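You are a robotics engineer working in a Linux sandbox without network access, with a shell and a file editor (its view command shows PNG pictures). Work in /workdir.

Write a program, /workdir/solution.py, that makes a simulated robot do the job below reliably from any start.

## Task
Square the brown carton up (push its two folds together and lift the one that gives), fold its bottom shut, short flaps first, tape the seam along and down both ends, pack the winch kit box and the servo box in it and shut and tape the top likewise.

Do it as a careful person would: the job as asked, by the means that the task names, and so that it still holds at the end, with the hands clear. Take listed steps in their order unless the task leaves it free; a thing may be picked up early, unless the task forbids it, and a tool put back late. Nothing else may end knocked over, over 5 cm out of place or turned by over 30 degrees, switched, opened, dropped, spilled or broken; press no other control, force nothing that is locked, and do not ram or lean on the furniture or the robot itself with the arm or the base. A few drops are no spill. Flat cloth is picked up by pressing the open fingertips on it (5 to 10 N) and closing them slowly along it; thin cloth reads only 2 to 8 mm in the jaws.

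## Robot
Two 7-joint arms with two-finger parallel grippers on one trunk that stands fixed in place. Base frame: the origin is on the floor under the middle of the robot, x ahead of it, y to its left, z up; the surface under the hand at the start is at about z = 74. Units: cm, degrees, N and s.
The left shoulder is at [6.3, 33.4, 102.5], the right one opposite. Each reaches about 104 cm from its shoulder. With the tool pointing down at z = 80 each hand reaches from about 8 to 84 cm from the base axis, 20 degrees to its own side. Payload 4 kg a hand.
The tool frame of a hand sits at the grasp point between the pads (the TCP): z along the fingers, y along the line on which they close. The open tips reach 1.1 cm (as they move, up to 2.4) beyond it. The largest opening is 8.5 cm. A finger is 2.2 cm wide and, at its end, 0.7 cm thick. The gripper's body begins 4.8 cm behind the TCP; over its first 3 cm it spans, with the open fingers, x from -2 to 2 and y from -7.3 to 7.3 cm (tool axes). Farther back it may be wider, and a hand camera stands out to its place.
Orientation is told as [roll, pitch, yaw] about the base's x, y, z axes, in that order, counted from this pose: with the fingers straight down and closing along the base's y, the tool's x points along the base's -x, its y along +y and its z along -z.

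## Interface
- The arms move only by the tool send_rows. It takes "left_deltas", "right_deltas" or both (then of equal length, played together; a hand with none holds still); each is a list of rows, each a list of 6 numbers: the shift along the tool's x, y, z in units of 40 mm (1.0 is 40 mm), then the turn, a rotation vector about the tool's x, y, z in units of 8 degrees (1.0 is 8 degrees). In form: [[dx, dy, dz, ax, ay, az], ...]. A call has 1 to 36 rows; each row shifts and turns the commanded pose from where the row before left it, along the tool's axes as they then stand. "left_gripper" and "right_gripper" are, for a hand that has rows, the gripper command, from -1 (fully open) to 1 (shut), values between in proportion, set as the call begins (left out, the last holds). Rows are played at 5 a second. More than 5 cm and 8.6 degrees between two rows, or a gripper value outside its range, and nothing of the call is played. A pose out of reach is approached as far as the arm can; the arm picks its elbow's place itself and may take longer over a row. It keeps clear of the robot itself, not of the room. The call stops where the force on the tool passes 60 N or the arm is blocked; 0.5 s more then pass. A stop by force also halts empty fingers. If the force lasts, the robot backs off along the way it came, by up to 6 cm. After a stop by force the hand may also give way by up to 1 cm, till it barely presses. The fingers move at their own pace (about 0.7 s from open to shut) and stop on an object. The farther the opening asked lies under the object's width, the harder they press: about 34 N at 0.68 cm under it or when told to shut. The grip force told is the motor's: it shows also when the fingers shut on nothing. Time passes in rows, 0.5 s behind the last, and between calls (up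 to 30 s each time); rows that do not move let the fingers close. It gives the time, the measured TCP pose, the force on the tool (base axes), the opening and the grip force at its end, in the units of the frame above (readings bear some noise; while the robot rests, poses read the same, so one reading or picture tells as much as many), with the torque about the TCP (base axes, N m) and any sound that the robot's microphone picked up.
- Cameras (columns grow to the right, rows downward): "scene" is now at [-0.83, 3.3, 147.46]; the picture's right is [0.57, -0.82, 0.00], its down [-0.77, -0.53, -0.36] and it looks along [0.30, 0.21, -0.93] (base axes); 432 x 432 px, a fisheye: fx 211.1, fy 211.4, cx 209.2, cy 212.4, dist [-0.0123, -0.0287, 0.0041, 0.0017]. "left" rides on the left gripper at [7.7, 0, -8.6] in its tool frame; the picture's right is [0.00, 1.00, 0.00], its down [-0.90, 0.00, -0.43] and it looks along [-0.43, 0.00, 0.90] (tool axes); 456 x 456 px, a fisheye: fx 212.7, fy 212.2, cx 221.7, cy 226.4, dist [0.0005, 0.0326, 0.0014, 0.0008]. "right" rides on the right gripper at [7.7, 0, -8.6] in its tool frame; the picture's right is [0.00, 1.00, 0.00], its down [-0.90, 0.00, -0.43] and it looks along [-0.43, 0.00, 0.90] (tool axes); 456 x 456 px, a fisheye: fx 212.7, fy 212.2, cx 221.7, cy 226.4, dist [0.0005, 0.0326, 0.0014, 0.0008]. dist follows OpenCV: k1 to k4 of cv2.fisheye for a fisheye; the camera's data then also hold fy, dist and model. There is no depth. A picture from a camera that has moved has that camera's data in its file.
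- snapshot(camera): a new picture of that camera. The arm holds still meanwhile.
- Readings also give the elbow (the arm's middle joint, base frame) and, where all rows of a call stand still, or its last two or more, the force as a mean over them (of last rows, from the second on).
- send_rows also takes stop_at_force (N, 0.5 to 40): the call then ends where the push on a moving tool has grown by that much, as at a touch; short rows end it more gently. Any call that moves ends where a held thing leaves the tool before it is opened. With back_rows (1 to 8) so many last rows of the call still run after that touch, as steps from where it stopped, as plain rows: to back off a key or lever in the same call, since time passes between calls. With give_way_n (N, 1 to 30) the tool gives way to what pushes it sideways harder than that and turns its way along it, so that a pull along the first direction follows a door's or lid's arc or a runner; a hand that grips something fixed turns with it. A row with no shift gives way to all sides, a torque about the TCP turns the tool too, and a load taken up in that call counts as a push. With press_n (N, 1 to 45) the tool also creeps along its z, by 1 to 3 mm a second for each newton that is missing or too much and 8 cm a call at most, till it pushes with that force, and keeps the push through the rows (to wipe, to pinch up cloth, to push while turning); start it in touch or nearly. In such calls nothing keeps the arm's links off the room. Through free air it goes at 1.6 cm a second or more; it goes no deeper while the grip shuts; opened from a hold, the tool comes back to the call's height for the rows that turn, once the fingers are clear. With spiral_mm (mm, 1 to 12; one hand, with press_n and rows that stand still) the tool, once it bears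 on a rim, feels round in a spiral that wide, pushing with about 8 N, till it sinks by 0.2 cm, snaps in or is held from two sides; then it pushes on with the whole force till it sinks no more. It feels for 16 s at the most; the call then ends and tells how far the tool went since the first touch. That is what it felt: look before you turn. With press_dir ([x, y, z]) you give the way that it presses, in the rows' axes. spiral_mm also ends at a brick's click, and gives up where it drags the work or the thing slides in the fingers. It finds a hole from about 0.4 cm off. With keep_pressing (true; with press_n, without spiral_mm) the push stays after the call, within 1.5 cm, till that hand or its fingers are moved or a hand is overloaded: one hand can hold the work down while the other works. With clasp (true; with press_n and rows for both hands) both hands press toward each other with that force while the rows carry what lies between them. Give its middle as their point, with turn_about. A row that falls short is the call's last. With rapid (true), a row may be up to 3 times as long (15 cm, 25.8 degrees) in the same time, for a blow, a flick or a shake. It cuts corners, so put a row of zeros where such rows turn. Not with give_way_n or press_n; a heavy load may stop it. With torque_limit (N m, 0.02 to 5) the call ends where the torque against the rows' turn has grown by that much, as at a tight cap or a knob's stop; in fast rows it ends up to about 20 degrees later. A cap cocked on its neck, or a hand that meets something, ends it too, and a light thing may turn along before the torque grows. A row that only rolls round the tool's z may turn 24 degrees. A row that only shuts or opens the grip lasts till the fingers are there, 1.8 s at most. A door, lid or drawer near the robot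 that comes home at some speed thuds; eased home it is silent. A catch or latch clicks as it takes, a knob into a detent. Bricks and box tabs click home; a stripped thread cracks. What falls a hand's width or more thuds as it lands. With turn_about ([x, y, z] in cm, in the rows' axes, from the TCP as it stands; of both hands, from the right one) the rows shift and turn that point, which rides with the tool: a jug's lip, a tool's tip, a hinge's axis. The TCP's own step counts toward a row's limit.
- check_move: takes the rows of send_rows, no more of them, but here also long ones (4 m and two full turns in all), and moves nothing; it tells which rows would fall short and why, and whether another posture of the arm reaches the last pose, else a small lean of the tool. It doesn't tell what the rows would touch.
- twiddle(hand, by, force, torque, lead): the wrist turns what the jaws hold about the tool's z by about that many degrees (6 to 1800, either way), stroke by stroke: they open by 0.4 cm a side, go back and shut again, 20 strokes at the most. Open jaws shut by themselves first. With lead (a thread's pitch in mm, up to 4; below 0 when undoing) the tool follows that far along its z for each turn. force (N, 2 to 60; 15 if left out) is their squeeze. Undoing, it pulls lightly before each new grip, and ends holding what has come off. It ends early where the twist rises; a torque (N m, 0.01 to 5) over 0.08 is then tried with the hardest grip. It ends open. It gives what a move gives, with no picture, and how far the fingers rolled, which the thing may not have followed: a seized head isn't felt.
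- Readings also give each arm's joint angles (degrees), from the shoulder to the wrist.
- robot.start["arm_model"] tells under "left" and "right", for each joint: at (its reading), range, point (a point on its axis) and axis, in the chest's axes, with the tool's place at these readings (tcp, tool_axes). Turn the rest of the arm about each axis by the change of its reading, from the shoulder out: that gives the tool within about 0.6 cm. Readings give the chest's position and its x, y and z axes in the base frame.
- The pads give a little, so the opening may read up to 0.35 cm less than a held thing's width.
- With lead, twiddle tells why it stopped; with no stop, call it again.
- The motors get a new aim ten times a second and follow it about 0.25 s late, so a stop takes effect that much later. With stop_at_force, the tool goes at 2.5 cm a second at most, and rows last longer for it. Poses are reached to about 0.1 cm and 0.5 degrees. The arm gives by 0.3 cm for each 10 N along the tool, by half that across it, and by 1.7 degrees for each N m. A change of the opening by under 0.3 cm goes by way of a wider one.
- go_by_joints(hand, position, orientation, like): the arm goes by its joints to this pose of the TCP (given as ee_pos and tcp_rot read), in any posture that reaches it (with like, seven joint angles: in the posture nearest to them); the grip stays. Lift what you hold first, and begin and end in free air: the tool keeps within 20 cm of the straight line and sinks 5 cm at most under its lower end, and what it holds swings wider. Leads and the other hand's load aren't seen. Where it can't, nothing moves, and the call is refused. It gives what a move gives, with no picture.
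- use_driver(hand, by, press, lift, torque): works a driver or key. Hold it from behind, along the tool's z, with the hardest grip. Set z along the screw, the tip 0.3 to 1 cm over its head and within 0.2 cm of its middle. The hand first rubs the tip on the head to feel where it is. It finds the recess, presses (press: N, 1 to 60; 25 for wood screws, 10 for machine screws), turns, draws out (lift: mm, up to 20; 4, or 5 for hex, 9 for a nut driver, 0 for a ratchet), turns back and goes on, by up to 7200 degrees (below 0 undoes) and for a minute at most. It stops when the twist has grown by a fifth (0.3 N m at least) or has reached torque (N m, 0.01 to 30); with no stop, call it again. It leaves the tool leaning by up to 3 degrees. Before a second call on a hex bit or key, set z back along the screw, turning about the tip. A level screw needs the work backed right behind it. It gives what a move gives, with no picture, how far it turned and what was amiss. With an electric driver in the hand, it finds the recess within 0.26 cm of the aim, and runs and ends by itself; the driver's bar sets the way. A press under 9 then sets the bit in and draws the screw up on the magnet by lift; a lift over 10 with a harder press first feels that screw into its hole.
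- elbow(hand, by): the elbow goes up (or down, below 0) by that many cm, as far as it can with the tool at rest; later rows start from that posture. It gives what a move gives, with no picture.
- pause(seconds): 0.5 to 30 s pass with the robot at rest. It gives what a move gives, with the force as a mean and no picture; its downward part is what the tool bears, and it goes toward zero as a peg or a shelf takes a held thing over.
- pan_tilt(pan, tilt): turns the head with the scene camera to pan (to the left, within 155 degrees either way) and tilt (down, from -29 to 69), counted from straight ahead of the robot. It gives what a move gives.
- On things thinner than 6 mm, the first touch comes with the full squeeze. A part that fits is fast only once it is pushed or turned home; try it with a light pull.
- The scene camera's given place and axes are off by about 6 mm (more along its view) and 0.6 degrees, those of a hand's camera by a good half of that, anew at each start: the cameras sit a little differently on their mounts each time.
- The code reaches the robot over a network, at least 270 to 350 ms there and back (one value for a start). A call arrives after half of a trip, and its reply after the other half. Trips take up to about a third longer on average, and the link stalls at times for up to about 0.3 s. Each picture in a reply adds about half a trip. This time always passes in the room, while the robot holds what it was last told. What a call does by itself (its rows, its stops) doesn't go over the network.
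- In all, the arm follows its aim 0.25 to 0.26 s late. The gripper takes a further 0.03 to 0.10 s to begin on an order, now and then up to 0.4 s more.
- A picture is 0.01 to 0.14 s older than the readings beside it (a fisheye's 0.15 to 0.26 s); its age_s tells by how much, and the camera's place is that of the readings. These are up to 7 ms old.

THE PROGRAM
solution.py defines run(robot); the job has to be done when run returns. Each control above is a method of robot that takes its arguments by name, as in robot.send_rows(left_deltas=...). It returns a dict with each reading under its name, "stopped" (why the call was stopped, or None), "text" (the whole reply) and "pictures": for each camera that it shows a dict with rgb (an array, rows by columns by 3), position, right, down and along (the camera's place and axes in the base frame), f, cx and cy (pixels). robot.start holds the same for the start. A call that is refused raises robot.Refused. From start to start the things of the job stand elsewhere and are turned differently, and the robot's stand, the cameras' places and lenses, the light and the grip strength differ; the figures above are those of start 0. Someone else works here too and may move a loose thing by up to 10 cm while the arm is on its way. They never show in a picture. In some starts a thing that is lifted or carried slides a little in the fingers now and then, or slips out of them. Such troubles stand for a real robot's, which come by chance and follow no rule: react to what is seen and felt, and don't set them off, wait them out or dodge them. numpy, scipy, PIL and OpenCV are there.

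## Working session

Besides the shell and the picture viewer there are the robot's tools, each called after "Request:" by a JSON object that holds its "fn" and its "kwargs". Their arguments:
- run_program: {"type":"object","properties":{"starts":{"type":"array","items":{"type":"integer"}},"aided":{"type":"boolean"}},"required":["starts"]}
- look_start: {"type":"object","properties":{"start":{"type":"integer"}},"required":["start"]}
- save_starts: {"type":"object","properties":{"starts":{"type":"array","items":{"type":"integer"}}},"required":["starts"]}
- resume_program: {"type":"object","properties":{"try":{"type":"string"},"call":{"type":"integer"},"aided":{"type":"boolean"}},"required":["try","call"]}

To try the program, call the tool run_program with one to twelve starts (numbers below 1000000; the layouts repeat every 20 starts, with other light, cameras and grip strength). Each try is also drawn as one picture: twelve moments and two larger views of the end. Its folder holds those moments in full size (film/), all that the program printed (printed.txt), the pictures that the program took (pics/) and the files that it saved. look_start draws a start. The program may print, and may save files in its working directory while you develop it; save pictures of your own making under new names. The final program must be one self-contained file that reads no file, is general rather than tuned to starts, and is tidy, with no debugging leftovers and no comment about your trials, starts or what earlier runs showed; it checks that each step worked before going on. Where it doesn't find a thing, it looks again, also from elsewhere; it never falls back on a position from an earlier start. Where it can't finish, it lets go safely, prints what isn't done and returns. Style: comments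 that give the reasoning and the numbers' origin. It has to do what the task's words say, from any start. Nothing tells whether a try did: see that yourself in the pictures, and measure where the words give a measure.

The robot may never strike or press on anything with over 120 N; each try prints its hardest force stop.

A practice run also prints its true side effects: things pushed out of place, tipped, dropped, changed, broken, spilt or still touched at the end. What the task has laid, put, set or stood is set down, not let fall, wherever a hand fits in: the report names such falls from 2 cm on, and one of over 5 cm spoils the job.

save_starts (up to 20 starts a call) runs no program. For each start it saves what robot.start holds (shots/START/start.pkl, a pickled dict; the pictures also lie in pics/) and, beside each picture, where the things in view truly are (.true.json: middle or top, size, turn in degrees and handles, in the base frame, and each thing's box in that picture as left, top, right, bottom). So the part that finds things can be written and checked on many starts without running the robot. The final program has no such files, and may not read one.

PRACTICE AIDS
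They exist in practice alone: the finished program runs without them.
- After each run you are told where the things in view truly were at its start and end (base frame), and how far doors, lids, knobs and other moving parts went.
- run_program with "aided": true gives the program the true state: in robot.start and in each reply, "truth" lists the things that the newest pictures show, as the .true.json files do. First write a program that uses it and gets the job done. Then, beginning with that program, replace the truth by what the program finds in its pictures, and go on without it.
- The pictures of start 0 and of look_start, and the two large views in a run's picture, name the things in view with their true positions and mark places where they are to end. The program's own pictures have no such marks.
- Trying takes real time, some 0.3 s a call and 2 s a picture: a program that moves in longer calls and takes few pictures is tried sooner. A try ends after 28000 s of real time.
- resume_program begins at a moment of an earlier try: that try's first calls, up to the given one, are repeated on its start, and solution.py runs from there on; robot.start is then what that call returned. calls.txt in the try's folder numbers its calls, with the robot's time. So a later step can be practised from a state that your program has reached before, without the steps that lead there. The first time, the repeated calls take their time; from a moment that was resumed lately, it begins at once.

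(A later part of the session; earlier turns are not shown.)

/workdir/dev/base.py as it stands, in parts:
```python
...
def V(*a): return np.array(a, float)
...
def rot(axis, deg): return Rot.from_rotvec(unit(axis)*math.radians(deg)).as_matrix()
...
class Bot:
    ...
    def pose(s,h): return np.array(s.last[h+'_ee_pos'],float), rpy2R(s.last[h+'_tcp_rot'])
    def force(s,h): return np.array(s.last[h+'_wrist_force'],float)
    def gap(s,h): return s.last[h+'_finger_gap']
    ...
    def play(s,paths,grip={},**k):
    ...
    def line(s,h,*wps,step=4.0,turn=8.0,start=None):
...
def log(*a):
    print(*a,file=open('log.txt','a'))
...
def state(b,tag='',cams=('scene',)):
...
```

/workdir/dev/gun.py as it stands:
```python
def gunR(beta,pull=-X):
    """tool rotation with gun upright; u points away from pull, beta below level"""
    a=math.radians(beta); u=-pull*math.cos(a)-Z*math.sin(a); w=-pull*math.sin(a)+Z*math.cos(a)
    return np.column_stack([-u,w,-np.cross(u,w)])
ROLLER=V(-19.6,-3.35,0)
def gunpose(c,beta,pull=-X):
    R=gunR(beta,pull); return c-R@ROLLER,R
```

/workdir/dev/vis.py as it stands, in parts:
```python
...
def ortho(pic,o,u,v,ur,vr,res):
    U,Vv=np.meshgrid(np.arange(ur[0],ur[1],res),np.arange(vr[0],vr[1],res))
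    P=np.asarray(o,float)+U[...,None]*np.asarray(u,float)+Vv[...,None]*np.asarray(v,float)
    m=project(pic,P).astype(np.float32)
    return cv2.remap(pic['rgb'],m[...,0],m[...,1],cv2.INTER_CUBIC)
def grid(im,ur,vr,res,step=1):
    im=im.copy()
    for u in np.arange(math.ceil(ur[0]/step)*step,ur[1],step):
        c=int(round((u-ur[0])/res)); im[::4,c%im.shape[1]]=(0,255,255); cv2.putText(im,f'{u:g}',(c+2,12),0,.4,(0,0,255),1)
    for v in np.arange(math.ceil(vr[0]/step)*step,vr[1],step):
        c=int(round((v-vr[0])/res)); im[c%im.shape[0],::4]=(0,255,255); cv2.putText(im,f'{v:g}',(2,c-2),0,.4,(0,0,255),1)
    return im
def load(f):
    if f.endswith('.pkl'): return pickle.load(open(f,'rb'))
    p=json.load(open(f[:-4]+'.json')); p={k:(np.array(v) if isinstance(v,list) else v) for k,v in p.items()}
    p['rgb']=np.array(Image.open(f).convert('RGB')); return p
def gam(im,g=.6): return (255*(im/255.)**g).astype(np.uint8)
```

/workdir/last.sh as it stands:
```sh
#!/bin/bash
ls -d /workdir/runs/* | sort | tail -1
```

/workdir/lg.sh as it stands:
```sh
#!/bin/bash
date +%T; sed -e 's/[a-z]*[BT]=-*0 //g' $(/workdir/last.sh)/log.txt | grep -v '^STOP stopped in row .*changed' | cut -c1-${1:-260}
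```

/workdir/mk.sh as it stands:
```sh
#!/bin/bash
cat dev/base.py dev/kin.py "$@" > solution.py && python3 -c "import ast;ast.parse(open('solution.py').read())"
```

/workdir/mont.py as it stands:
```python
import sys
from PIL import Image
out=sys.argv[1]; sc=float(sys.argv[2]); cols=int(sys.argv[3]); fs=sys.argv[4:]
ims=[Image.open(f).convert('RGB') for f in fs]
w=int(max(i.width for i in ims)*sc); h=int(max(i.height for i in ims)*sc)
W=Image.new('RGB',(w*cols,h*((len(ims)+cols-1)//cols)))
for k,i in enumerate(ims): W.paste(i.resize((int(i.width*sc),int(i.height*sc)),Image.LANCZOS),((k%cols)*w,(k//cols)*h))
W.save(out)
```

```bash
cd /workdir; ls pics tmp | head -100; ls runs/039_start12 runs/038_start12 runs/037_start12; cat shots/12/pics/*scene.true.json | python3 -c "
import json,sys
t=json.load(sys.stdin)
for x in (t['things'] if isinstance(t,dict) else t): print(x)"
```

```text
pics:

tmp:
a.png
all_left.png
all_right.png
all_scene.png
b.png
k1.py
k2.py
k3.py
k3a.txt
k3b.txt
k3c.txt
k4.py
k5.py
k6.py
k7.py
k8.py
lay.png
m.png
w.py
runs/037_start12:
calls.txt
film
film.png
hold_scene.pkl
hold_scene.png
log.txt
pics
printed.txt
solution.py
t1_scene.pkl
t1_scene.png
t2_scene.pkl
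t2_scene.png
t3_scene.pkl
t3_scene.png

runs/038_start12:
calls.txt
film
film.png
log.txt
pics
printed.txt
solution.py
t5_scene.pkl
t5_scene.png
t6_scene.pkl
t6_scene.png
t7_left.pkl
t7_left.png
t7_scene.pkl
t7_scene.png

runs/039_start12:
calls.txt
film
film.png
log.txt
pics
printed.txt
solution.py
t5_scene.pkl
t5_scene.png
{'name': 'brown carton', 'centre': [45.1, -6.7, 74.2], 'size': [22.0, 10.1, 0.4], 'yaw': -95.0, 'tilt': 0, 'foot_top_z': [74.0, 74.3]}
{'name': 'winch kit box', 'centre': [37.9, 28.0, 76.2], 'size': [12.0, 5.5, 4.4], 'yaw': 30.0, 'tilt': 0, 'foot_top_z': [74.0, 78.4], 'box': [133, 165, 158, 199]}
{'name': 'brown carton inside', 'top': [40.6, -6.3, 81.8], 'size': [20.8, 13.8], 'yaw': -95.0}
{'name': 'servo box', 'centre': [63.9, 11.1, 75.8], 'size': [7.5, 5.0, 3.6], 'yaw': 85.0, 'tilt': 0, 'foot_top_z': [74.0, 77.6], 'box': [184, 127, 204, 142]}
{'name': 'brown carton back top flap', 'centre': [52.7, -22.4, 75.1], 'handles': [[55.6, -22.6, 75.1]], 'moves': 'turns', 'axis': [0.08, 1.0, 0.0], 'pivot': [48.9, -22.1, 75.1], 'now': 0.0, 'shut_open': [90.0, 0.0], 'box': [245, 151, 294, 173]}
{'name': 'brown carton back wall', 'centre': [43.8, -21.6, 75.1], 'moves': 'turns', 'axis': [-1.0, 0.08, 0.0], 'pivot': [42.9, -32.6, 74.9], 'now': 178.0, 'shut_open': [90.0, 0.0], 'box': [241, 165, 295, 194]}
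{'name': 'brown carton front top flap', 'centre': [53.9, -7.4, 74.2], 'handles': [[56.9, -7.7, 74.2]], 'moves': 'turns', 'axis': [-0.08, -1.0, 0.0], 'pivot': [50.1, -7.1, 74.2], 'now': 0.0, 'shut_open': [90.0, 0.0]}
{'name': 'brown carton left top flap', 'centre': [53.8, -3.9, 74.8], 'handles': [[56.8, -4.2, 74.8]], 'moves': 'turns', 'axis': [0.08, 1.0, -0.03], 'pivot': [50.0, -3.6, 74.8], 'now': 0.0, 'shut_open': [90.0, 0.0], 'box': [209, 146, 245, 165]}
{'name': 'brown carton back bottom flap', 'centre': [35.0, -20.9, 75.1], 'handles': [[31.7, -24.2, 75.1]], 'moves': 'turns', 'axis': [-0.08, -1.0, 0.0], 'pivot': [38.8, -21.2, 75.1], 'now': 0.0, 'shut_open': [90.0, 0.0], 'box': [241, 185, 294, 211]}
{'name': 'brown carton left wall', 'centre': [45.4, -3.2, 74.8], 'moves': 'turns', 'axis': [-1.0, 0.08, 0.0], 'pivot': [44.7, -10.7, 74.9], 'now': 2.0, 'shut_open': [90.0, 0.0], 'box': [205, 160, 244, 184]}
{'name': 'brown carton front bottom flap', 'centre': [36.2, -6.0, 74.2], 'handles': [[33.5, -2.2, 74.2]], 'moves': 'turns', 'axis': [0.08, 1.0, 0.0], 'pivot': [40.0, -6.3, 74.2], 'now': 0.0, 'shut_open': [90.0, 0.0], 'box': [202, 187, 257, 207]}
{'name': 'brown carton left bottom flap', 'centre': [36.9, -2.5, 74.8], 'handles': [[33.7, -4.6, 74.9]], 'moves': 'turns', 'axis': [-0.08, -1.0, 0.03], 'pivot': [40.7, -2.8, 74.8], 'now': 0.0, 'shut_open': [90.0, 0.0], 'box': [202, 180, 242, 202]}
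{'name': 'carton leaflet', 'centre': [82.1, -16.5, 87.3], 'size': [42.0, 19.3, 26.5], 'yaw': -84.0, 'tilt': 0, 'foot_top_z': [74.0, 100.5], 'box': [211, 65, 308, 134]}
{'name': 'red tape gun', 'centre': [48.0, -48.9, 76.9], 'size': [30.7, 12.5, 5.8], 'yaw': 14.0, 'tilt': 0, 'foot_top_z': [74.0, 79.8], 'handles': [[39.3, -52.9, 76.9]], 'box': [308, 143, 345, 208]}
{'name': 'teal club t-shirt', 'centre': [80.1, 28.1, 77.8], 'corners': [[69.9, 35.2, 74.7], [82.3, 17.1, 75.1], [90.0, 20.9, 74.9], [77.7, 37.8, 74.7]], 'top_z': 87.7, 'box': [144, 92, 188, 128]}
```

```bash
cd /workdir; ls runs/*/*.png | grep -v film.png | grep -i -E "gun|right|left" | head -80; cat dev/vis.py
```

```text
runs/003_start11/a_left.png
runs/003_start11/a_right.png
runs/003_start11/b_left.png
runs/003_start11/b_right.png
runs/003_start11/d_left.png
runs/003_start11/d_right.png
runs/004_start11/a_left.png
runs/004_start11/a_right.png
runs/004_start11/b_left.png
runs/004_start11/b_right.png
runs/004_start11/d_left.png
runs/004_start11/d_right.png
runs/005_start11/d_left.png
runs/005_start11/d_right.png
runs/008_start12/z_left.png
runs/008_start12/z_right.png
runs/010_start11/drag0_left.png
runs/010_start11/drag1_left.png
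runs/010_start11/drag2_left.png
runs/010_start11/lift_right.png
runs/010_start11/press_left.png
runs/010_start11/raise_left.png
runs/010_start11/touch_left.png
runs/010_start11/up_left.png
runs/010_start11/up_right.png
runs/011_start11/r120_-8_left.png
runs/011_start11/r130_-8_left.png
runs/011_start11/r140_-8_left.png
runs/011_start11/r30_-8_left.png
runs/011_start11/r30_8_left.png
runs/011_start11/r90_-8_left.png
runs/015_start12/end_left.png
runs/015_start12/end_right.png
runs/023_start12/t1_right.png
runs/023_start12/t4_left.png
runs/023_start12/t4_right.png
runs/023_start12/t5_left.png
runs/023_start12/t5_right.png
runs/025_start12/t1_right.png
runs/025_start12/t4_left.png
runs/025_start12/t4_right.png
runs/025_start12/t5_left.png
runs/025_start12/t5_right.png
runs/026_start12/c_left.png
runs/026_start12/d_left.png
runs/026_start12/e_left.png
runs/029_start12/up_right.png
runs/031_start12/up_right.png
runs/032_start12/up_right.png
runs/035_start12/up_right.png
runs/036_start12/up_right.png
runs/038_start12/t7_left.png
import numpy as np, cv2, pickle, json, math
from PIL import Image
def project(pic,P):
    d=np.asarray(P,float)-pic['position']
    x=d@pic['right']; y=d@pic['down']; z=d@pic['along']
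    r=np.hypot(x,y)+1e-12; th=np.arctan2(r,z); k=pic['dist']; t2=th*th
    td=th*(1+t2*(k[0]+t2*(k[1]+t2*(k[2]+t2*k[3]))))
    return np.stack([pic['cx']+pic['f']*td*x/r, pic['cy']+pic['fy']*td*y/r],-1)
def ray(pic,uv):
    uv=np.asarray(uv,float)
    a=(uv[...,0]-pic['cx'])/pic['f']; b=(uv[...,1]-pic['cy'])/pic['fy']
    td=np.hypot(a,b)+1e-12; th=td.copy(); k=pic['dist']
    for _ in range(12):
        t2=th*th; th=td/(1+t2*(k[0]+t2*(k[1]+t2*(k[2]+t2*k[3]))))
    s=np.sin(th)/td
    return (a*s)[...,None]*pic['right']+(b*s)[...,None]*pic['down']+np.cos(th)[...,None]*pic['along']
def ortho(pic,o,u,v,ur,vr,res):
    U,Vv=np.meshgrid(np.arange(ur[0],ur[1],res),np.arange(vr[0],vr[1],res))
    P=np.asarray(o,float)+U[...,None]*np.asarray(u,float)+Vv[...,None]*np.asarray(v,float)
    m=project(pic,P).astype(np.float32)
    return cv2.remap(pic['rgb'],m[...,0],m[...,1],cv2.INTER_CUBIC)
def grid(im,ur,vr,res,step=1):
    im=im.copy()
    for u in np.arange(math.ceil(ur[0]/step)*step,ur[1],step):
        c=int(round((u-ur[0])/res)); im[::4,c%im.shape[1]]=(0,255,255); cv2.putText(im,f'{u:g}',(c+2,12),0,.4,(0,0,255),1)
    for v in np.arange(math.ceil(vr[0]/step)*step,vr[1],step):
        c=int(round((v-vr[0])/res)); im[c%im.shape[0],::4]=(0,255,255); cv2.putText(im,f'{v:g}',(2,c-2),0,.4,(0,0,255),1)
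    return im
def load(f):
    if f.endswith('.pkl'): return pickle.load(open(f,'rb'))
    p=json.load(open(f[:-4]+'.json')); p={k:(np.array(v) if isinstance(v,list) else v) for k,v in p.items()}
    p['rgb']=np.array(Image.open(f).convert('RGB')); return p
def gam(im,g=.6): return (255*(im/255.)**g).astype(np.uint8)
```

View /workdir/runs/039_start12/film.png

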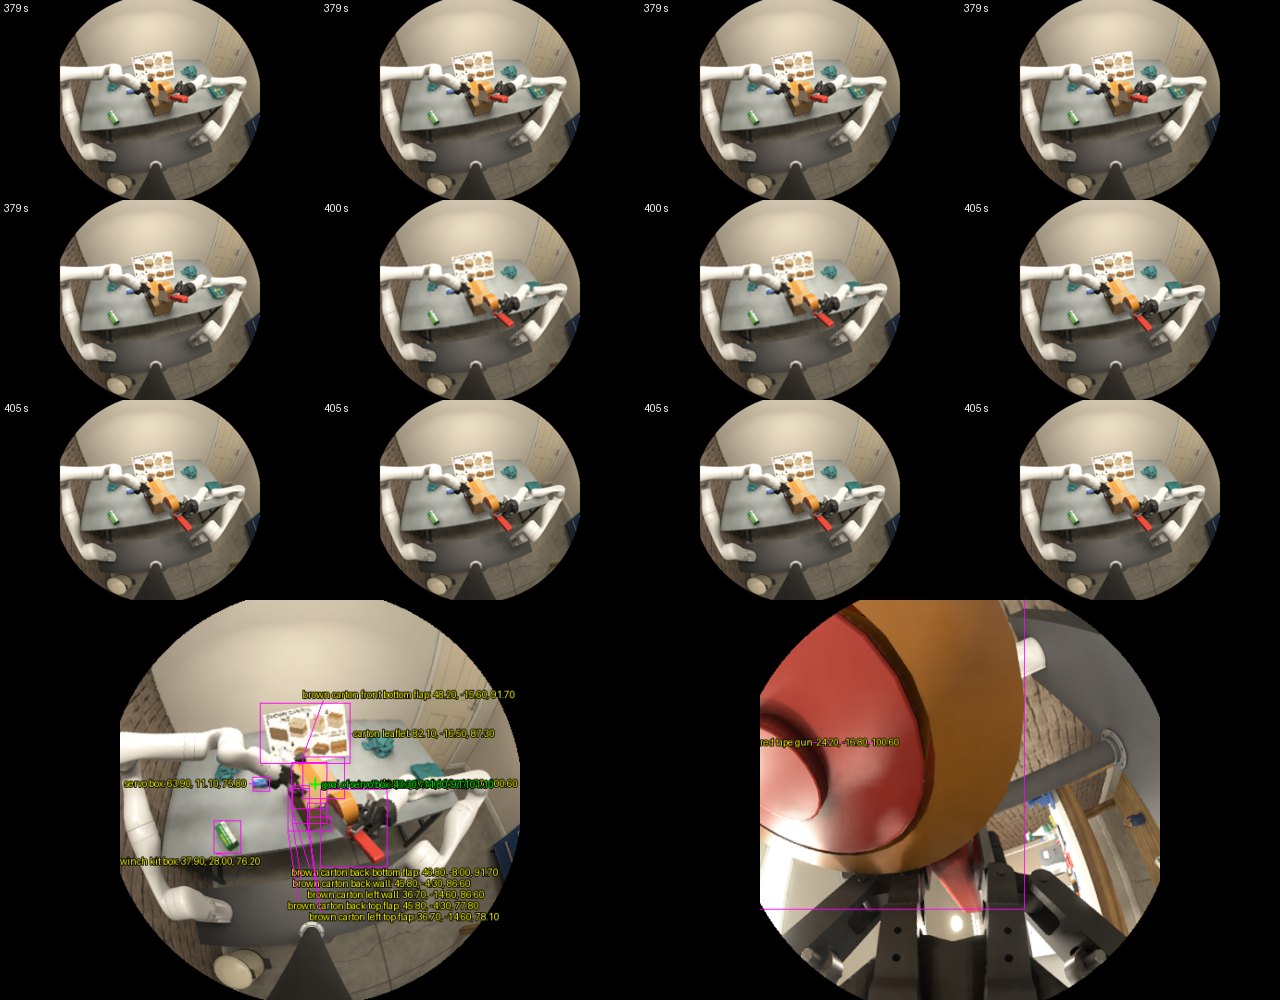

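```bash
cd /workdir; for d in runs/00[1-9]* runs/01[01]*; do echo $d: $(ls $d/*.png | xargs -n1 basename | tr '\n' ' '); done; cat dev/e2.py | head -40
```

```text
runs/002_start4: film.png g0.png g1.png g2.png g3.png g4.png g5.png g6.png l0.png l1.png l2.png l3.png s0.png
runs/003_start11: a_left.png a_right.png a_scene.png b_left.png b_right.png b_scene.png c10_scene.png c15_scene.png c20_scene.png c30_scene.png c45_scene.png c5_scene.png c60_scene.png c75_scene.png c90_scene.png d_left.png d_right.png d_scene.png e_scene.png film.png
runs/004_start11: a_left.png a_right.png a_scene.png b_left.png b_right.png b_scene.png c10_scene.png c20_scene.png c30_scene.png c45_scene.png c60_scene.png c75_scene.png c90_scene.png d_left.png d_right.png d_scene.png e_scene.png film.png
runs/005_start11: c30_scene.png c45_scene.png c60_scene.png c75_scene.png c90_scene.png d_left.png d_right.png d_scene.png e_scene.png film.png u0_scene.png u1_scene.png u2_scene.png u3_scene.png v_scene.png
runs/006_start11: film.png rel_scene.png s_scene.png u_scene.png
runs/007_start11: 35s_scene.png 5s_scene.png back110_scene.png back90_scene.png film.png s_scene.png top_scene.png u_scene.png
runs/008_start12: arc_scene.png film.png u_scene.png z_left.png z_right.png z_scene.png
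runs/009_start11: film.png
runs/010_start11: drag0_left.png drag1_left.png drag2_left.png film.png lift_right.png lift_scene.png press_left.png raise_left.png raise_scene.png touch_left.png up_left.png up_right.png up_scene.png
runs/011_start11: film.png r120_-8_left.png r130_-8_left.png r140_-8_left.png r30_-8_left.png r30_8_left.png r90_-8_left.png tip0.png tip1.png tip2.png
def run(robot):
    b=Bot(robot)
    T=things(robot.start['truth'])
    c=V(*T['brown carton']['centre']); c[2]=74; yaw=T['brown carton']['yaw']
    ef=rot(Z,yaw+90)@X; el=np.cross(Z,ef)
    b.call('pan_tilt',pan=-10,tilt=50)
    RL=frame(-Z*math.cos(.45)-el*math.sin(.45),x=el); RR=frame(-Z*math.cos(.2)+el*math.sin(.2),x=-el)
    tipL=c+el*14; tipR=c-el*29
    b.play({h:[b.cmd[h]] for h in b.cmd},{'left':1,'right':1})
    b.enter('left',(tipL+Z*20,RL),(tipL+Z*2,RL)); b.enter('right',(tipR+Z*20,RR),(tipR+Z*2,RR),(tipR+el*18+Z*15,RR)); b.show('above',q=True)
    state(b,'a',('scene','left','right'))
    for h,t,R in(('left',tipL,RL),('right',tipR,RR)):
        b.move(h,t-R[:,2]*2.4+Z*2)
        b.move(h,t-R[:,2]*2.4-Z*1,stop_at_force=4,step=.3); b.show('touch')
        b.move(h,b.cmd[h][0]+Z*.25)
    b.move('left',b.cmd['left'][0]-el*1.5,step=.5); b.show('l')
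    b.move('right',b.cmd['right'][0]+el*5,stop_at_force=5,step=.3); b.show('r')
    state(b,'b',('scene','left','right'))
    p0=b.cmd['right'][0]
    for a in (10,20,30,45,60,75,90):
        A=math.radians(a)
        b.move('right',p0+el*15*(1-math.cos(A))+Z*14.3*math.sin(A),step=1); b.show(str(a))
        state(b,f'c{a}')
    b.move('right',b.cmd['right'][0]-el*5+Z*2,step=1); b.show('rel')
    state(b,'d',('scene','left','right'))
    b.call('pause',seconds=5)
    state(b,'e')
```

```bash
cd /workdir; python3 mont.py tmp/m.png 1 4 runs/002_start4/g[0-6].png runs/011_start11/tip0.png runs/011_start11/tip1.png runs/011_start11/tip2.png; ls runs/002_start4/*.pkl; cat shots/4/pics/*scene.true.json | python3 -c "
import json,sys
t=json.load(sys.stdin)
for x in (t['things'] if isinstance(t,dict) else t):
  if 'gun' in x['name']: print(x)"
```

```text
runs/002_start4/g0.pkl
runs/002_start4/g1.pkl
runs/002_start4/g2.pkl
runs/002_start4/g3.pkl
runs/002_start4/g4.pkl
runs/002_start4/g5.pkl
runs/002_start4/g6.pkl
runs/002_start4/l0.pkl
runs/002_start4/l1.pkl
runs/002_start4/l2.pkl
runs/002_start4/l3.pkl
runs/002_start4/s0.pkl
{'name': 'red tape gun', 'centre': [40.5, -51.5, 76.9], 'size': [30.7, 12.5, 5.8], 'yaw': 0.0, 'tilt': 0, 'foot_top_z': [74.0, 79.8], 'handles': [[31.1, -53.2, 76.9]], 'box': [303, 167, 337, 235]}
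```

View /workdir/tmp/m.png

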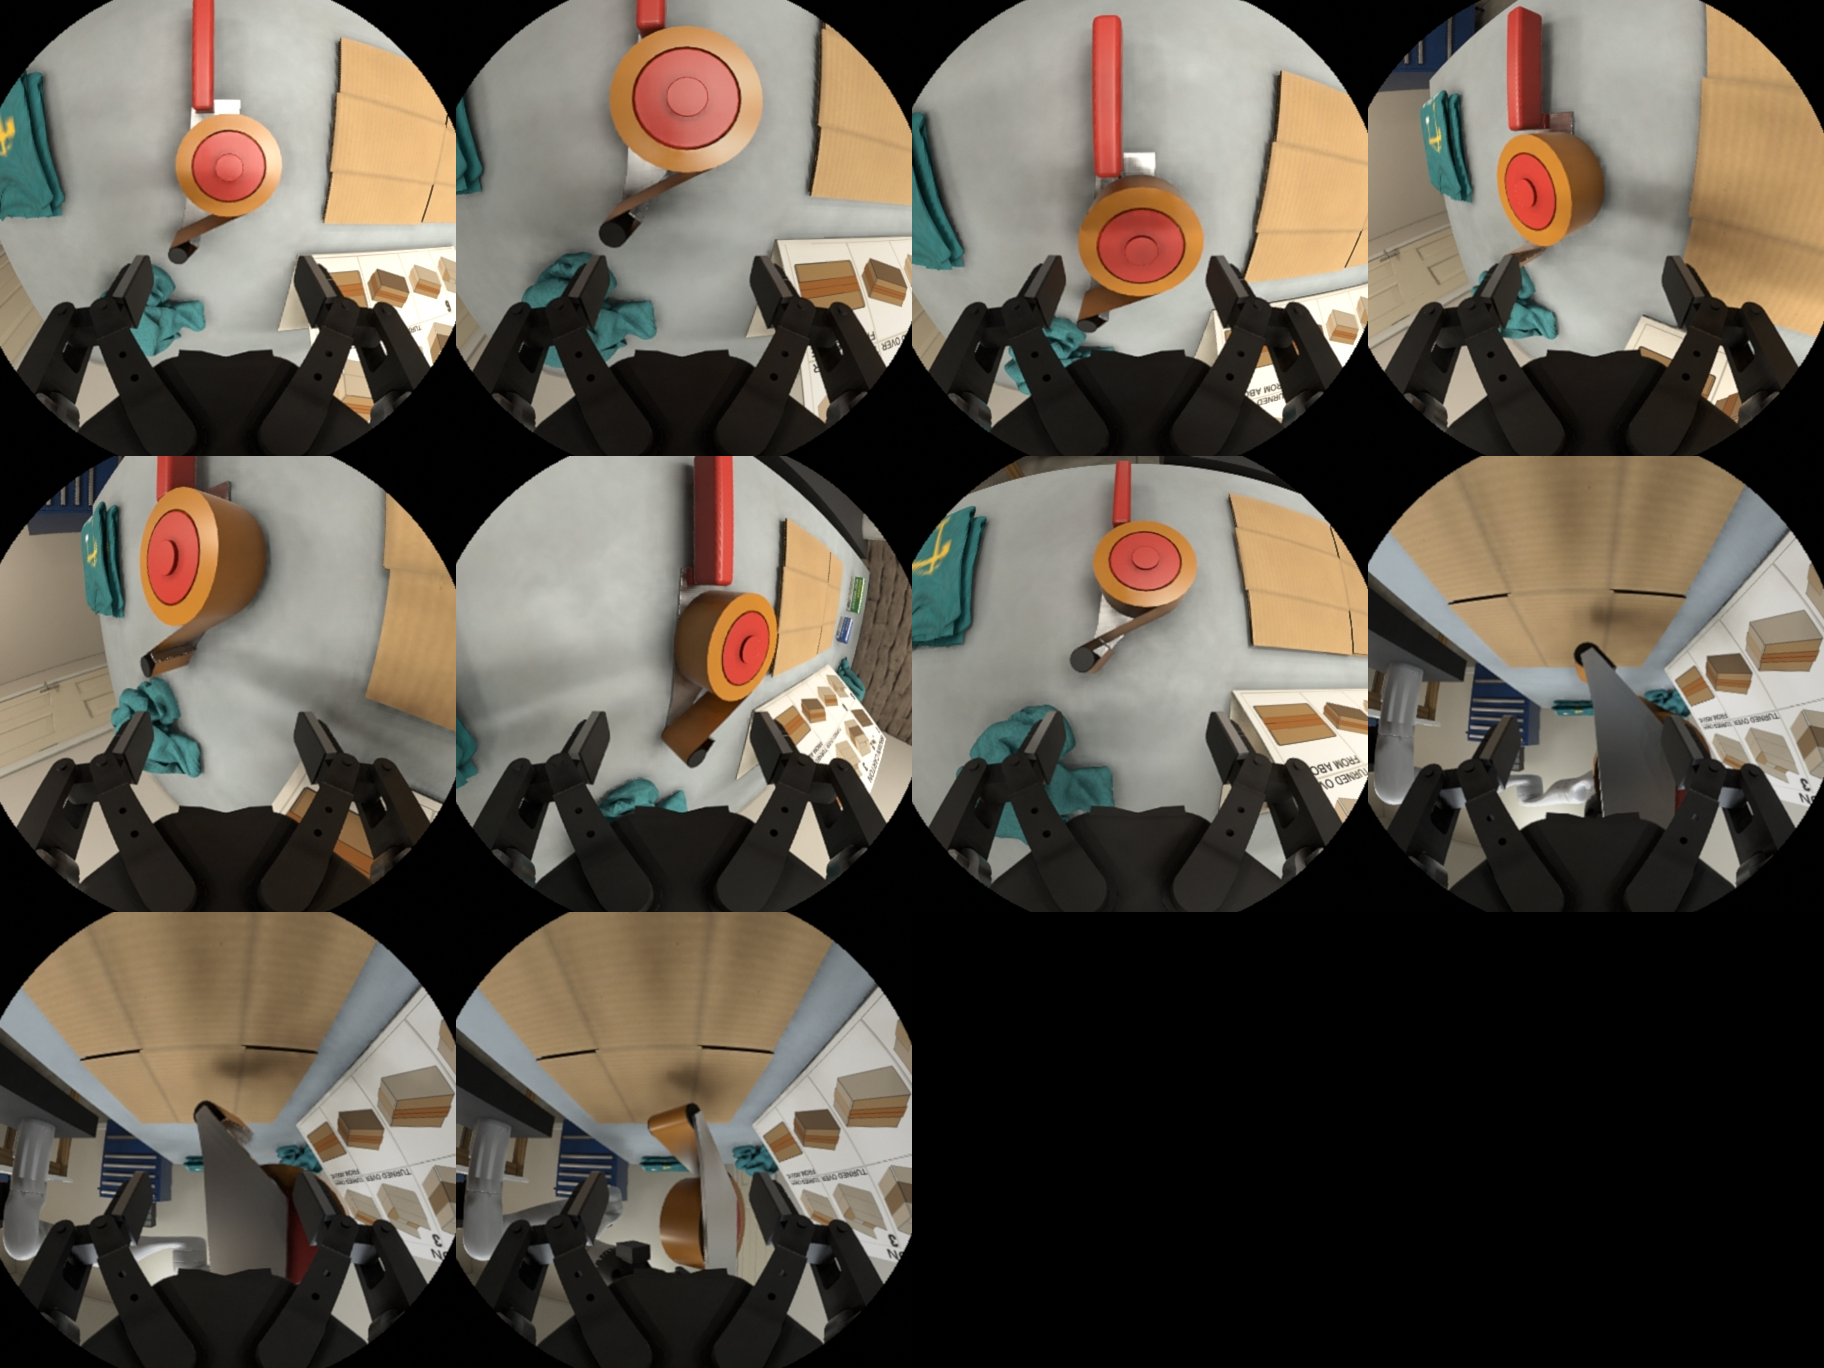

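```bash
cd /workdir; cat > tmp/o.py <<'E'
import sys; sys.path.insert(0,'dev')
from vis import *
ims=[]
for n,z in (('g1',79.5),('g6',79.5),('g6',74.2),('g4',76.9)):
    p=load(f'runs/002_start4/{n}.pkl')
    print(n,p['position'])
    im=ortho(p,[40.5,-51.5,z],[1,0,0],[0,-1,0],(4,18),(-4,9),.025)
    ims.append(grid(gam(im),(4,18),(-4,9),.025))
Image.fromarray(np.vstack([np.hstack(ims[:2]),np.hstack(ims[2:])])).save('tmp/m.png')
E
python3 tmp/o.py
```

```text
g1 [ 46.19 -51.02  94.6 ]
g6 [ 55.91 -51.49  99.11]
g6 [ 55.91 -51.49  99.11]
g4 [ 46.23 -35.97  88.02]
```

View /workdir/tmp/m.png

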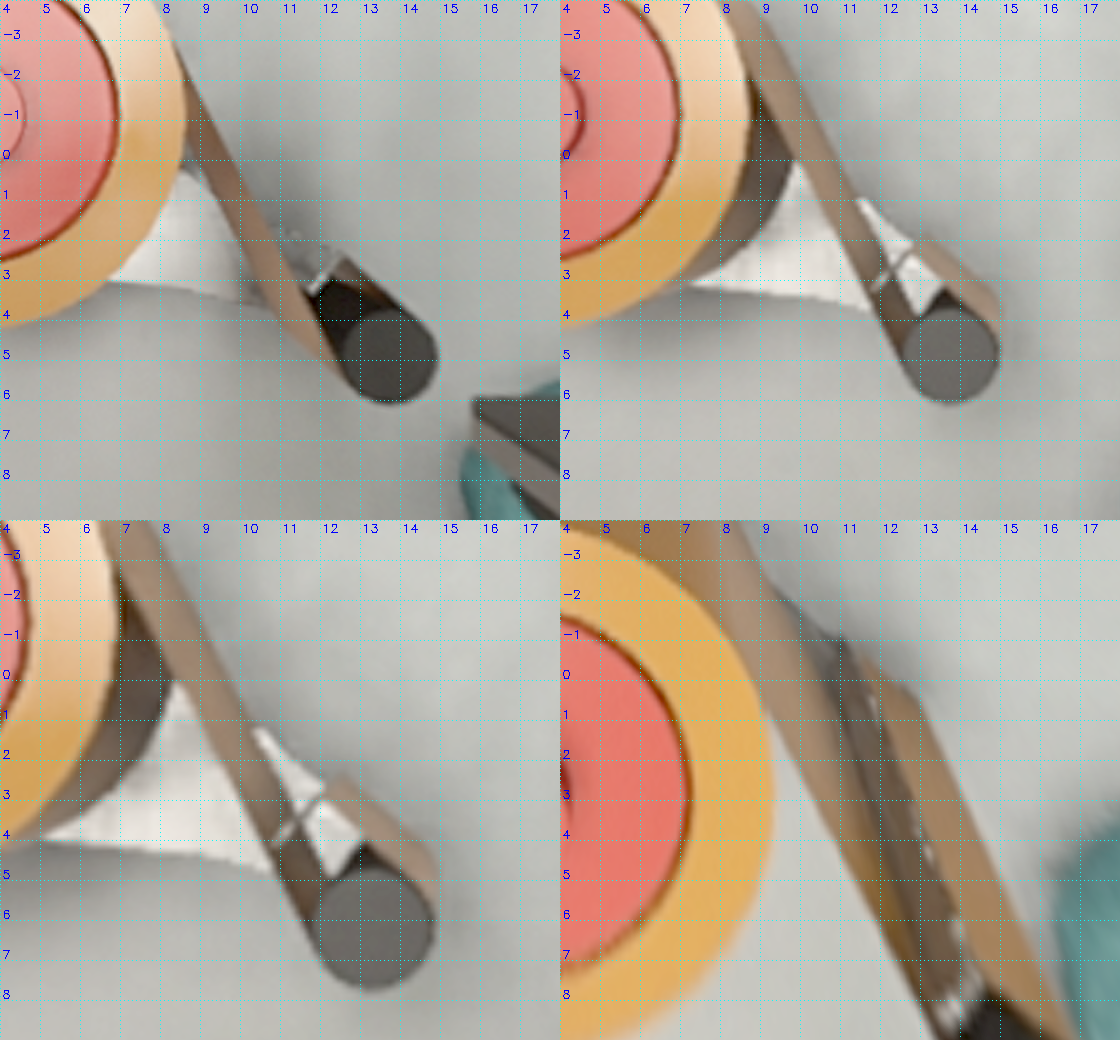

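```bash
cd /workdir; cat > dev/nw.py <<'E'
GR=rot(Y,17)@rot(Z,180); ROLLER=V(-18.9,-3.35,.7)
def gp(c,e,s,z,be,side=0):
    R=gunR(be,-e); return c+e*s+Z*z+np.cross(Z,e)*side-R@ROLLER,R@GR
class NW:
    def __init__(s,robot):
        s.b=b=Bot(robot); b.held['right']=True; s.h='right'
        s.c=V(45.5,-12,91.9); s.e=rot(Z,12.7)@X; s.el=np.cross(Z,s.e)
        b.cmd['right']=s.g(-8,.8,45)
    def g(s,a,z,be): return gp(s.c,s.e,a,z,be)
    def at(s):
        p,R=s.b.pose(s.h); r=p+R@GR.T@ROLLER-s.c; return r@s.e,r[2],r@s.el
    def sh(s,t):
        b=s.b; T=V(*b.last['right_ft_torque']); F=b.force(s.h)
        log(t,np.round(s.at(),2),'F',np.round([F@s.e,F[2]+4.3,F@s.el],1),'T',np.round([T@s.e,T[2],T@s.el],2),b.gap(s.h),b.force('left'))
    def go(s,a,z,be,step=.5,turn=2.5,**k):
        b=s.b; b.play({s.h:b.line(s.h,s.g(a,z,be),step=step,turn=turn)+[s.g(a,z,be)]*3},**k); s.sh(f'{a:.1f},{z:.1f},{be}')
E
cat > dev/e28.py <<'E'
def run(robot):
    n=NW(robot); b=n.b; go=n.go
    B=40
    go(-8,1.0,B); go(-11.2,1.0,B); go(-12,1.1,B); go(-13.5,1.1,B)
    for d in (0,-1,-2,-3,-4.5,-6): go(-13.5,d,B)
    state(b,'a')
    for s in (-13,-12.7,-12.5,-12.3,-12.1): go(s,-6,B,step=.2)
    state(b,'b')
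    for d in (-5,-4,-3,-2,-1,0): go(-12.2,d,B)
    go(-14,2,B); go(-14,6,B); state(b,'c')
E
./mk.sh dev/nw.py dev/e28.py
```

```text
(no output)
```

Request:
{"fn": "resume_program", "kwargs": {"try": "runs/037_start12", "call": 146, "aided": true}}

```text
start 12: the program crashed; ended at 380 s after 0 calls; force stops 0; side effects: carton back bottom is still touched; tape gun is still touched; picture: runs/040_start12/film.png
truly, at the start (base frame, cm): brown carton middle [45.1, -6.7, 74.2], turned -95.0 degrees; winch kit box middle [37.9, 28.0, 76.2], turned 30.0 degrees; brown carton inside top [40.6, -6.3, 81.8], turned -95.0 degrees; servo box middle [63.9, 11.1, 75.8], turned 85.0 degrees; brown carton back top flap middle [52.7, -22.4, 75.1], turned to 0.0 degrees (shut 90.0, open 0.0); brown carton back wall middle [43.8, -21.6, 75.1], turned to 178.0 degrees (shut 90.0, open 0.0); brown carton front top flap middle [53.9, -7.4, 74.2], turned to 0.0 degrees (shut 90.0, open 0.0); brown carton left top flap middle [53.8, -3.9, 74.8], turned to 0.0 degrees (shut 90.0, open 0.0); brown carton back bottom flap middle [35.0, -20.9, 75.1], turned to 0.0 degrees (shut 90.0, open 0.0); brown carton left wall middle [45.4, -3.2, 74.8], turned to 2.0 degrees (shut 90.0, open 0.0); brown carton front bottom flap middle [36.2, -6.0, 74.2], turned to 0.0 degrees (shut 90.0, open 0.0); brown carton left bottom flap middle [36.9, -2.5, 74.8], turned to 0.0 degrees (shut 90.0, open 0.0); carton leaflet middle [82.1, -16.5, 87.3], turned -84.0 degrees; red tape gun middle [48.0, -48.9, 76.9], turned 14.0 degrees; teal club t-shirt middle [80.1, 28.1, 77.8]
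truly, at the end (base frame, cm): brown carton middle [47.1, -20.0, 86.6], turned 12.0 degrees; winch kit box middle [37.9, 28.0, 76.2], turned 30.0 degrees; brown carton inside top [45.5, -12.5, 91.1], turned 12.0 degrees; servo box middle [63.9, 11.1, 75.8], turned 85.0 degrees; brown carton back bottom flap middle [45.2, -8.6, 91.7], turned to 90.3 degrees (shut 90.0, open 0.0); brown carton back wall middle [44.4, -4.9, 86.6], turned to 92.1 degrees (shut 90.0, open 0.0); red tape gun middle [31.6, -15.1, 106.7], turned 13.0 degrees; brown carton left bottom flap middle [38.6, -14.2, 91.2], turned to 91.4 degrees (shut 90.0, open 0.0); brown carton right bottom flap middle [52.9, -10.8, 91.3], turned to 90.4 degrees (shut 90.0, open 0.0); brown carton front bottom flap middle [46.3, -16.3, 91.7], turned to 90.3 degrees (shut 90.0, open 0.0); brown carton left wall middle [34.8, -14.8, 86.6], turned to 87.9 degrees (shut 90.0, open 0.0); brown carton right wall middle [56.7, -10.1, 86.6], turned to 87.9 degrees (shut 90.0, open 0.0); brown carton back top flap middle [44.4, -4.9, 77.8], turned to -1.0 degrees (shut 90.0, open 0.0); brown carton left top flap middle [34.8, -14.8, 78.1], turned to -0.0 degrees (shut 90.0, open 0.0); carton leaflet middle [82.1, -16.5, 87.3], turned -84.0 degrees
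truly, parts that move: brown carton back top flap turns from 90 (shut) to 0 (open) degrees: 0 at the start, -1 to 0 on the way, -1 at the end; brown carton back wall turns from 90 (shut) to 0 (open) degrees: 178 at the start, 92.1 to 178 on the way, 92.1 at the end; brown carton front top flap turns from 90 (shut) to 0 (open) degrees: 0 at the start, 0 to 0 on the way, 0 at the end; brown carton left top flap turns from 90 (shut) to 0 (open) degrees: 0 at the start, 0 to 0 on the way, -0 at the end; brown carton back bottom flap turns from 90 (shut) to 0 (open) degrees: 0 at the start, 0 to 90.3 on the way, 90.3 at the end; brown carton left wall turns from 90 (shut) to 0 (open) degrees: 2 at the start, 2 to 87.9 on the way, 87.9 at the end; brown carton front bottom flap turns from 90 (shut) to 0 (open) degrees: 0 at the start, 0 to 90.3 on the way, 90.3 at the end; brown carton left bottom flap turns from 90 (shut) to 0 (open) degrees: 0 at the start, 0 to 91.4 on the way, 91.4 at the end
Traceback (most recent call last):
  File "solution.py", line 204, in run
    n=NW(robot); b=n.b; go=n.go
  File "solution.py", line 194, in __init__
    b.cmd['right']=s.g(-8,.8,45)
                   ~~~^^^^^^^^^^
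  File "solution.py", line 195, in g
    def g(s,a,z,be): return gp(s.c,s.e,a,z,be)
                            ~~^^^^^^^^^^^^^^^^
  File "solution.py", line 189, in gp
    R=gunR(be,-e); return c+e*s+Z*z+np.cross(Z,e)*side-R@ROLLER,R@GR
      ^^^^
NameError: name 'gunR' is not defined
```

```bash
cd /workdir; ./lg.sh 200
```

```text
21:13:39sed: can't read /workdir/runs/040_start12/log.txt: No such file or directory
```

```bash
cd /workdir; sed -i 's#dev/kin.py "\$@"#dev/kin.py dev/gun.py "$@"#' mk.sh; ./mk.sh dev/nw.py dev/e28.py
```

```text
(no output)
```

Request:
{"fn": "resume_program", "kwargs": {"try": "runs/037_start12", "call": 146, "aided": true}}

```text
start 12: the program ran to its end; ended at 428 s after 26 calls; force stops 0; side effects: carton back bottom is still touched; tape gun is still touched; picture: runs/041_start12/film.png
truly, at the start (base frame, cm): brown carton middle [45.1, -6.7, 74.2], turned -95.0 degrees; winch kit box middle [37.9, 28.0, 76.2], turned 30.0 degrees; brown carton inside top [40.6, -6.3, 81.8], turned -95.0 degrees; servo box middle [63.9, 11.1, 75.8], turned 85.0 degrees; brown carton back top flap middle [52.7, -22.4, 75.1], turned to 0.0 degrees (shut 90.0, open 0.0); brown carton back wall middle [43.8, -21.6, 75.1], turned to 178.0 degrees (shut 90.0, open 0.0); brown carton front top flap middle [53.9, -7.4, 74.2], turned to 0.0 degrees (shut 90.0, open 0.0); brown carton left top flap middle [53.8, -3.9, 74.8], turned to 0.0 degrees (shut 90.0, open 0.0); brown carton back bottom flap middle [35.0, -20.9, 75.1], turned to 0.0 degrees (shut 90.0, open 0.0); brown carton left wall middle [45.4, -3.2, 74.8], turned to 2.0 degrees (shut 90.0, open 0.0); brown carton front bottom flap middle [36.2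, -6.0, 74.2], turned to 0.0 degrees (shut 90.0, open 0.0); brown carton left bottom flap middle [36.9, -2.5, 74.8], turned to 0.0 degrees (shut 90.0, open 0.0); carton leaflet middle [82.1, -16.5, 87.3], turned -84.0 degrees; red tape gun middle [48.0, -48.9, 76.9], turned 14.0 degrees; teal club t-shirt middle [80.1, 28.1, 77.8]
truly, at the end (base frame, cm): brown carton middle [47.2, -20.0, 86.6], turned 12.0 degrees; winch kit box middle [37.9, 28.0, 76.2], turned 30.0 degrees; brown carton inside top [45.5, -12.5, 91.1], turned 12.0 degrees; servo box middle [63.9, 11.1, 75.8], turned 85.0 degrees; brown carton back bottom flap middle [45.2, -8.6, 91.7], turned to 90.3 degrees (shut 90.0, open 0.0); brown carton back wall middle [44.4, -4.9, 86.6], turned to 92.1 degrees (shut 90.0, open 0.0); red tape gun middle [24.6, -16.7, 111.2], turned 13.0 degrees; brown carton left bottom flap middle [38.6, -14.2, 91.2], turned to 91.4 degrees (shut 90.0, open 0.0); brown carton right bottom flap middle [53.0, -10.8, 91.3], turned to 90.4 degrees (shut 90.0, open 0.0); brown carton front bottom flap middle [46.4, -16.3, 91.7], turned to 90.2 degrees (shut 90.0, open 0.0); brown carton left wall middle [34.9, -14.8, 86.6], turned to 87.9 degrees (shut 90.0, open 0.0); brown carton right wall middle [56.7, -10.1, 86.6], turned to 87.9 degrees (shut 90.0, open 0.0); brown carton back top flap middle [44.4, -4.9, 77.8], turned to -0.8 degrees (shut 90.0, open 0.0); brown carton left top flap middle [34.9, -14.9, 78.2], turned to -0.0 degrees (shut 90.0, open 0.0); carton leaflet middle [82.1, -16.5, 87.3], turned -84.0 degrees
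truly, parts that move: brown carton back top flap turns from 90 (shut) to 0 (open) degrees: 0 at the start, -1 to 0 on the way, -0.8 at the end; brown carton back wall turns from 90 (shut) to 0 (open) degrees: 178 at the start, 92.1 to 178 on the way, 92.1 at the end; brown carton front top flap turns from 90 (shut) to 0 (open) degrees: 0 at the start, 0 to 0 on the way, 0 at the end; brown carton left top flap turns from 90 (shut) to 0 (open) degrees: 0 at the start, 0 to 0 on the way, -0 at the end; brown carton back bottom flap turns from 90 (shut) to 0 (open) degrees: 0 at the start, 0 to 90.3 on the way, 90.3 at the end; brown carton left wall turns from 90 (shut) to 0 (open) degrees: 2 at the start, 2 to 88 on the way, 87.9 at the end; brown carton front bottom flap turns from 90 (shut) to 0 (open) degrees: 0 at the start, 0 to 90.3 on the way, 90.2 at the end; brown carton left bottom flap turns from 90 (shut) to 0 (open) degrees: 0 at the start, 0 to 91.4 on the way, 91.4 at the end
```

```bash
cd /workdir; ./lg.sh 200
```

```text
21:17:06
-8.0,1.0,40 [-8.03  1.25  0.06] F [0.  0.1 0.2] T [-0.04  0.    0.23] 2.22 [-0.3  1.5 12.3]
-11.2,1.0,40 [-11.24   1.36  -0.03] F [0.7 0.1 0.3] T [-0.05  0.02  0.31] 2.22 [-0.2 -0.8 12. ]
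-12.0,1.1,40 [-11.98   1.41  -0.05] F [0.1 0.  0.6] T [-0.04  0.04  0.29] 2.22 [-0.2  0.8 12.3]
TEXT 4 ['heard: snap']
-13.5,1.1,40 [-13.42   1.35   0.11] F [-0.1  0.9 -0.4] T [-0.01 -0.01  0.28] 2.22 [ 0.9  0.7 12.1]
-13.5,0.0,40 [-13.52   0.32  -0.01] F [ 0.6 -0.2  0.2] T [-0.    0.01  0.31] 2.22 [-1.1 -0.1 11.8]
-13.5,-1.0,40 [-13.59  -0.66   0.  ] F [-0.   0.3 -0.1] T [-0.03 -0.02  0.34] 2.22 [ 0.4  0.8 12.4]
-13.5,-2.0,40 [-13.56  -1.65   0.06] F [-1.4  0.3  0. ] T [-0.04 -0.01  0.24] 2.22 [-0.2  0.9 12. ]
-13.5,-3.0,40 [-13.47  -2.53   0.07] F [0.  0.8 0. ] T [-0.01  0.03  0.3 ] 2.22 [-0.9  0.5 11.7]
-13.5,-4.5,40 [-13.54  -4.09   0.04] F [-0.3 -0.3 -0.1] T [-0.03  0.03  0.26] 2.22 [-0.8  0.7 12.5]
-13.5,-6.0,40 [-13.67  -5.58   0.11] F [-0.6 -0.2 -0.5] T [-0.02  0.    0.3 ] 2.22 [-0.6  0.1 11.9]
<a> backB=90 backT=-1 backW=92 frontB=90 leftB=91 leftW=88 rightB=90 rightW=88 | [47.1, -20.0, 86.6] yaw 12.0 tilt 90
-13.0,-6.0,40 [-13.16  -5.66   0.05] F [-0.3 -0.2 -0.2] T [-0.1  0.   0.3] 2.22 [ 0.4  1.7 12.6]
-12.7,-6.0,40 [-12.77  -5.69   0.11] F [-0.2  0.1 -0.4] T [-0.04 -0.01  0.29] 2.22 [-0.5  0.4 13. ]
-12.5,-6.0,40 [-12.78  -5.75   0.13] F [-2.4  1.7  1.1] T [-0.05 -0.03  0.51] 2.22 [-0.2  0.7 11.9]
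-12.3,-6.0,40 [-12.69  -5.73   0.13] F [-3.   1.3  0.1] T [-0.03 -0.03  0.6 ] 2.22 [-0.8  1.2 11.9]
-12.1,-6.0,40 [-12.6   -5.8    0.19] F [-5.8  1.9  0.6] T [-0.01 -0.04  0.84] 2.22 [ 0.8 -0.1 11.6]
<b> backB=90 backT=-1 backW=92 frontB=90 leftB=91 leftW=88 rightB=90 rightW=88 | [47.1, -20.0, 86.6] yaw 12.0 tilt 90
-12.2,-5.0,40 [-12.51  -4.88   0.17] F [-1.6  0.1 -0.2] T [-0.   -0.04  0.77] 2.22 [ 0.6  0.7 11.9]
-12.2,-4.0,40 [-12.55  -3.94   0.06] F [-3.8 -0.4  0. ] T [ 0.02 -0.07  0.81] 2.22 [-0.9  0.  12. ]
-12.2,-3.0,40 [-12.53  -2.83   0.03] F [-2.1 -0.1 -0.3] T [ 0.02 -0.01  0.71] 2.22 [ 1.   0.8 12.9]
-12.2,-2.0,40 [-12.54  -1.93   0.12] F [-2.5 -1.  -0.1] T [-0.01 -0.01  0.7 ] 2.22 [ 0.5  0.6 12.2]
-12.2,-1.0,40 [-12.53  -0.89   0.16] F [-2.1 -0.7  0.7] T [0.03 0.01 0.73] 2.22 [ 0.3  0.4 11.4]
-12.2,0.0,40 [-12.29   0.26  -0.03] F [-0.2  0.1  0.6] T [-0.07 -0.04  0.32] 2.22 [-0.6 -0.6 12.7]
-14.0,2.0,40 [-14.02   2.42  -0.01] F [-0.6  0.   0.5] T [-0.07 -0.04  0.31] 2.22 [-0.6 -1.1 11.8]
-14.0,6.0,40 [-14.07   6.32   0.03] F [0.1 0.1 0.4] T [-0.06  0.    0.29] 2.22 [-0.4  0.5 11.7]
<c> backB=90 backT=-1 backW=92 frontB=90 leftB=91 leftW=88 rightB=90 rightW=88 | [47.2, -20.0, 86.6] yaw 12.0 tilt 90
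```

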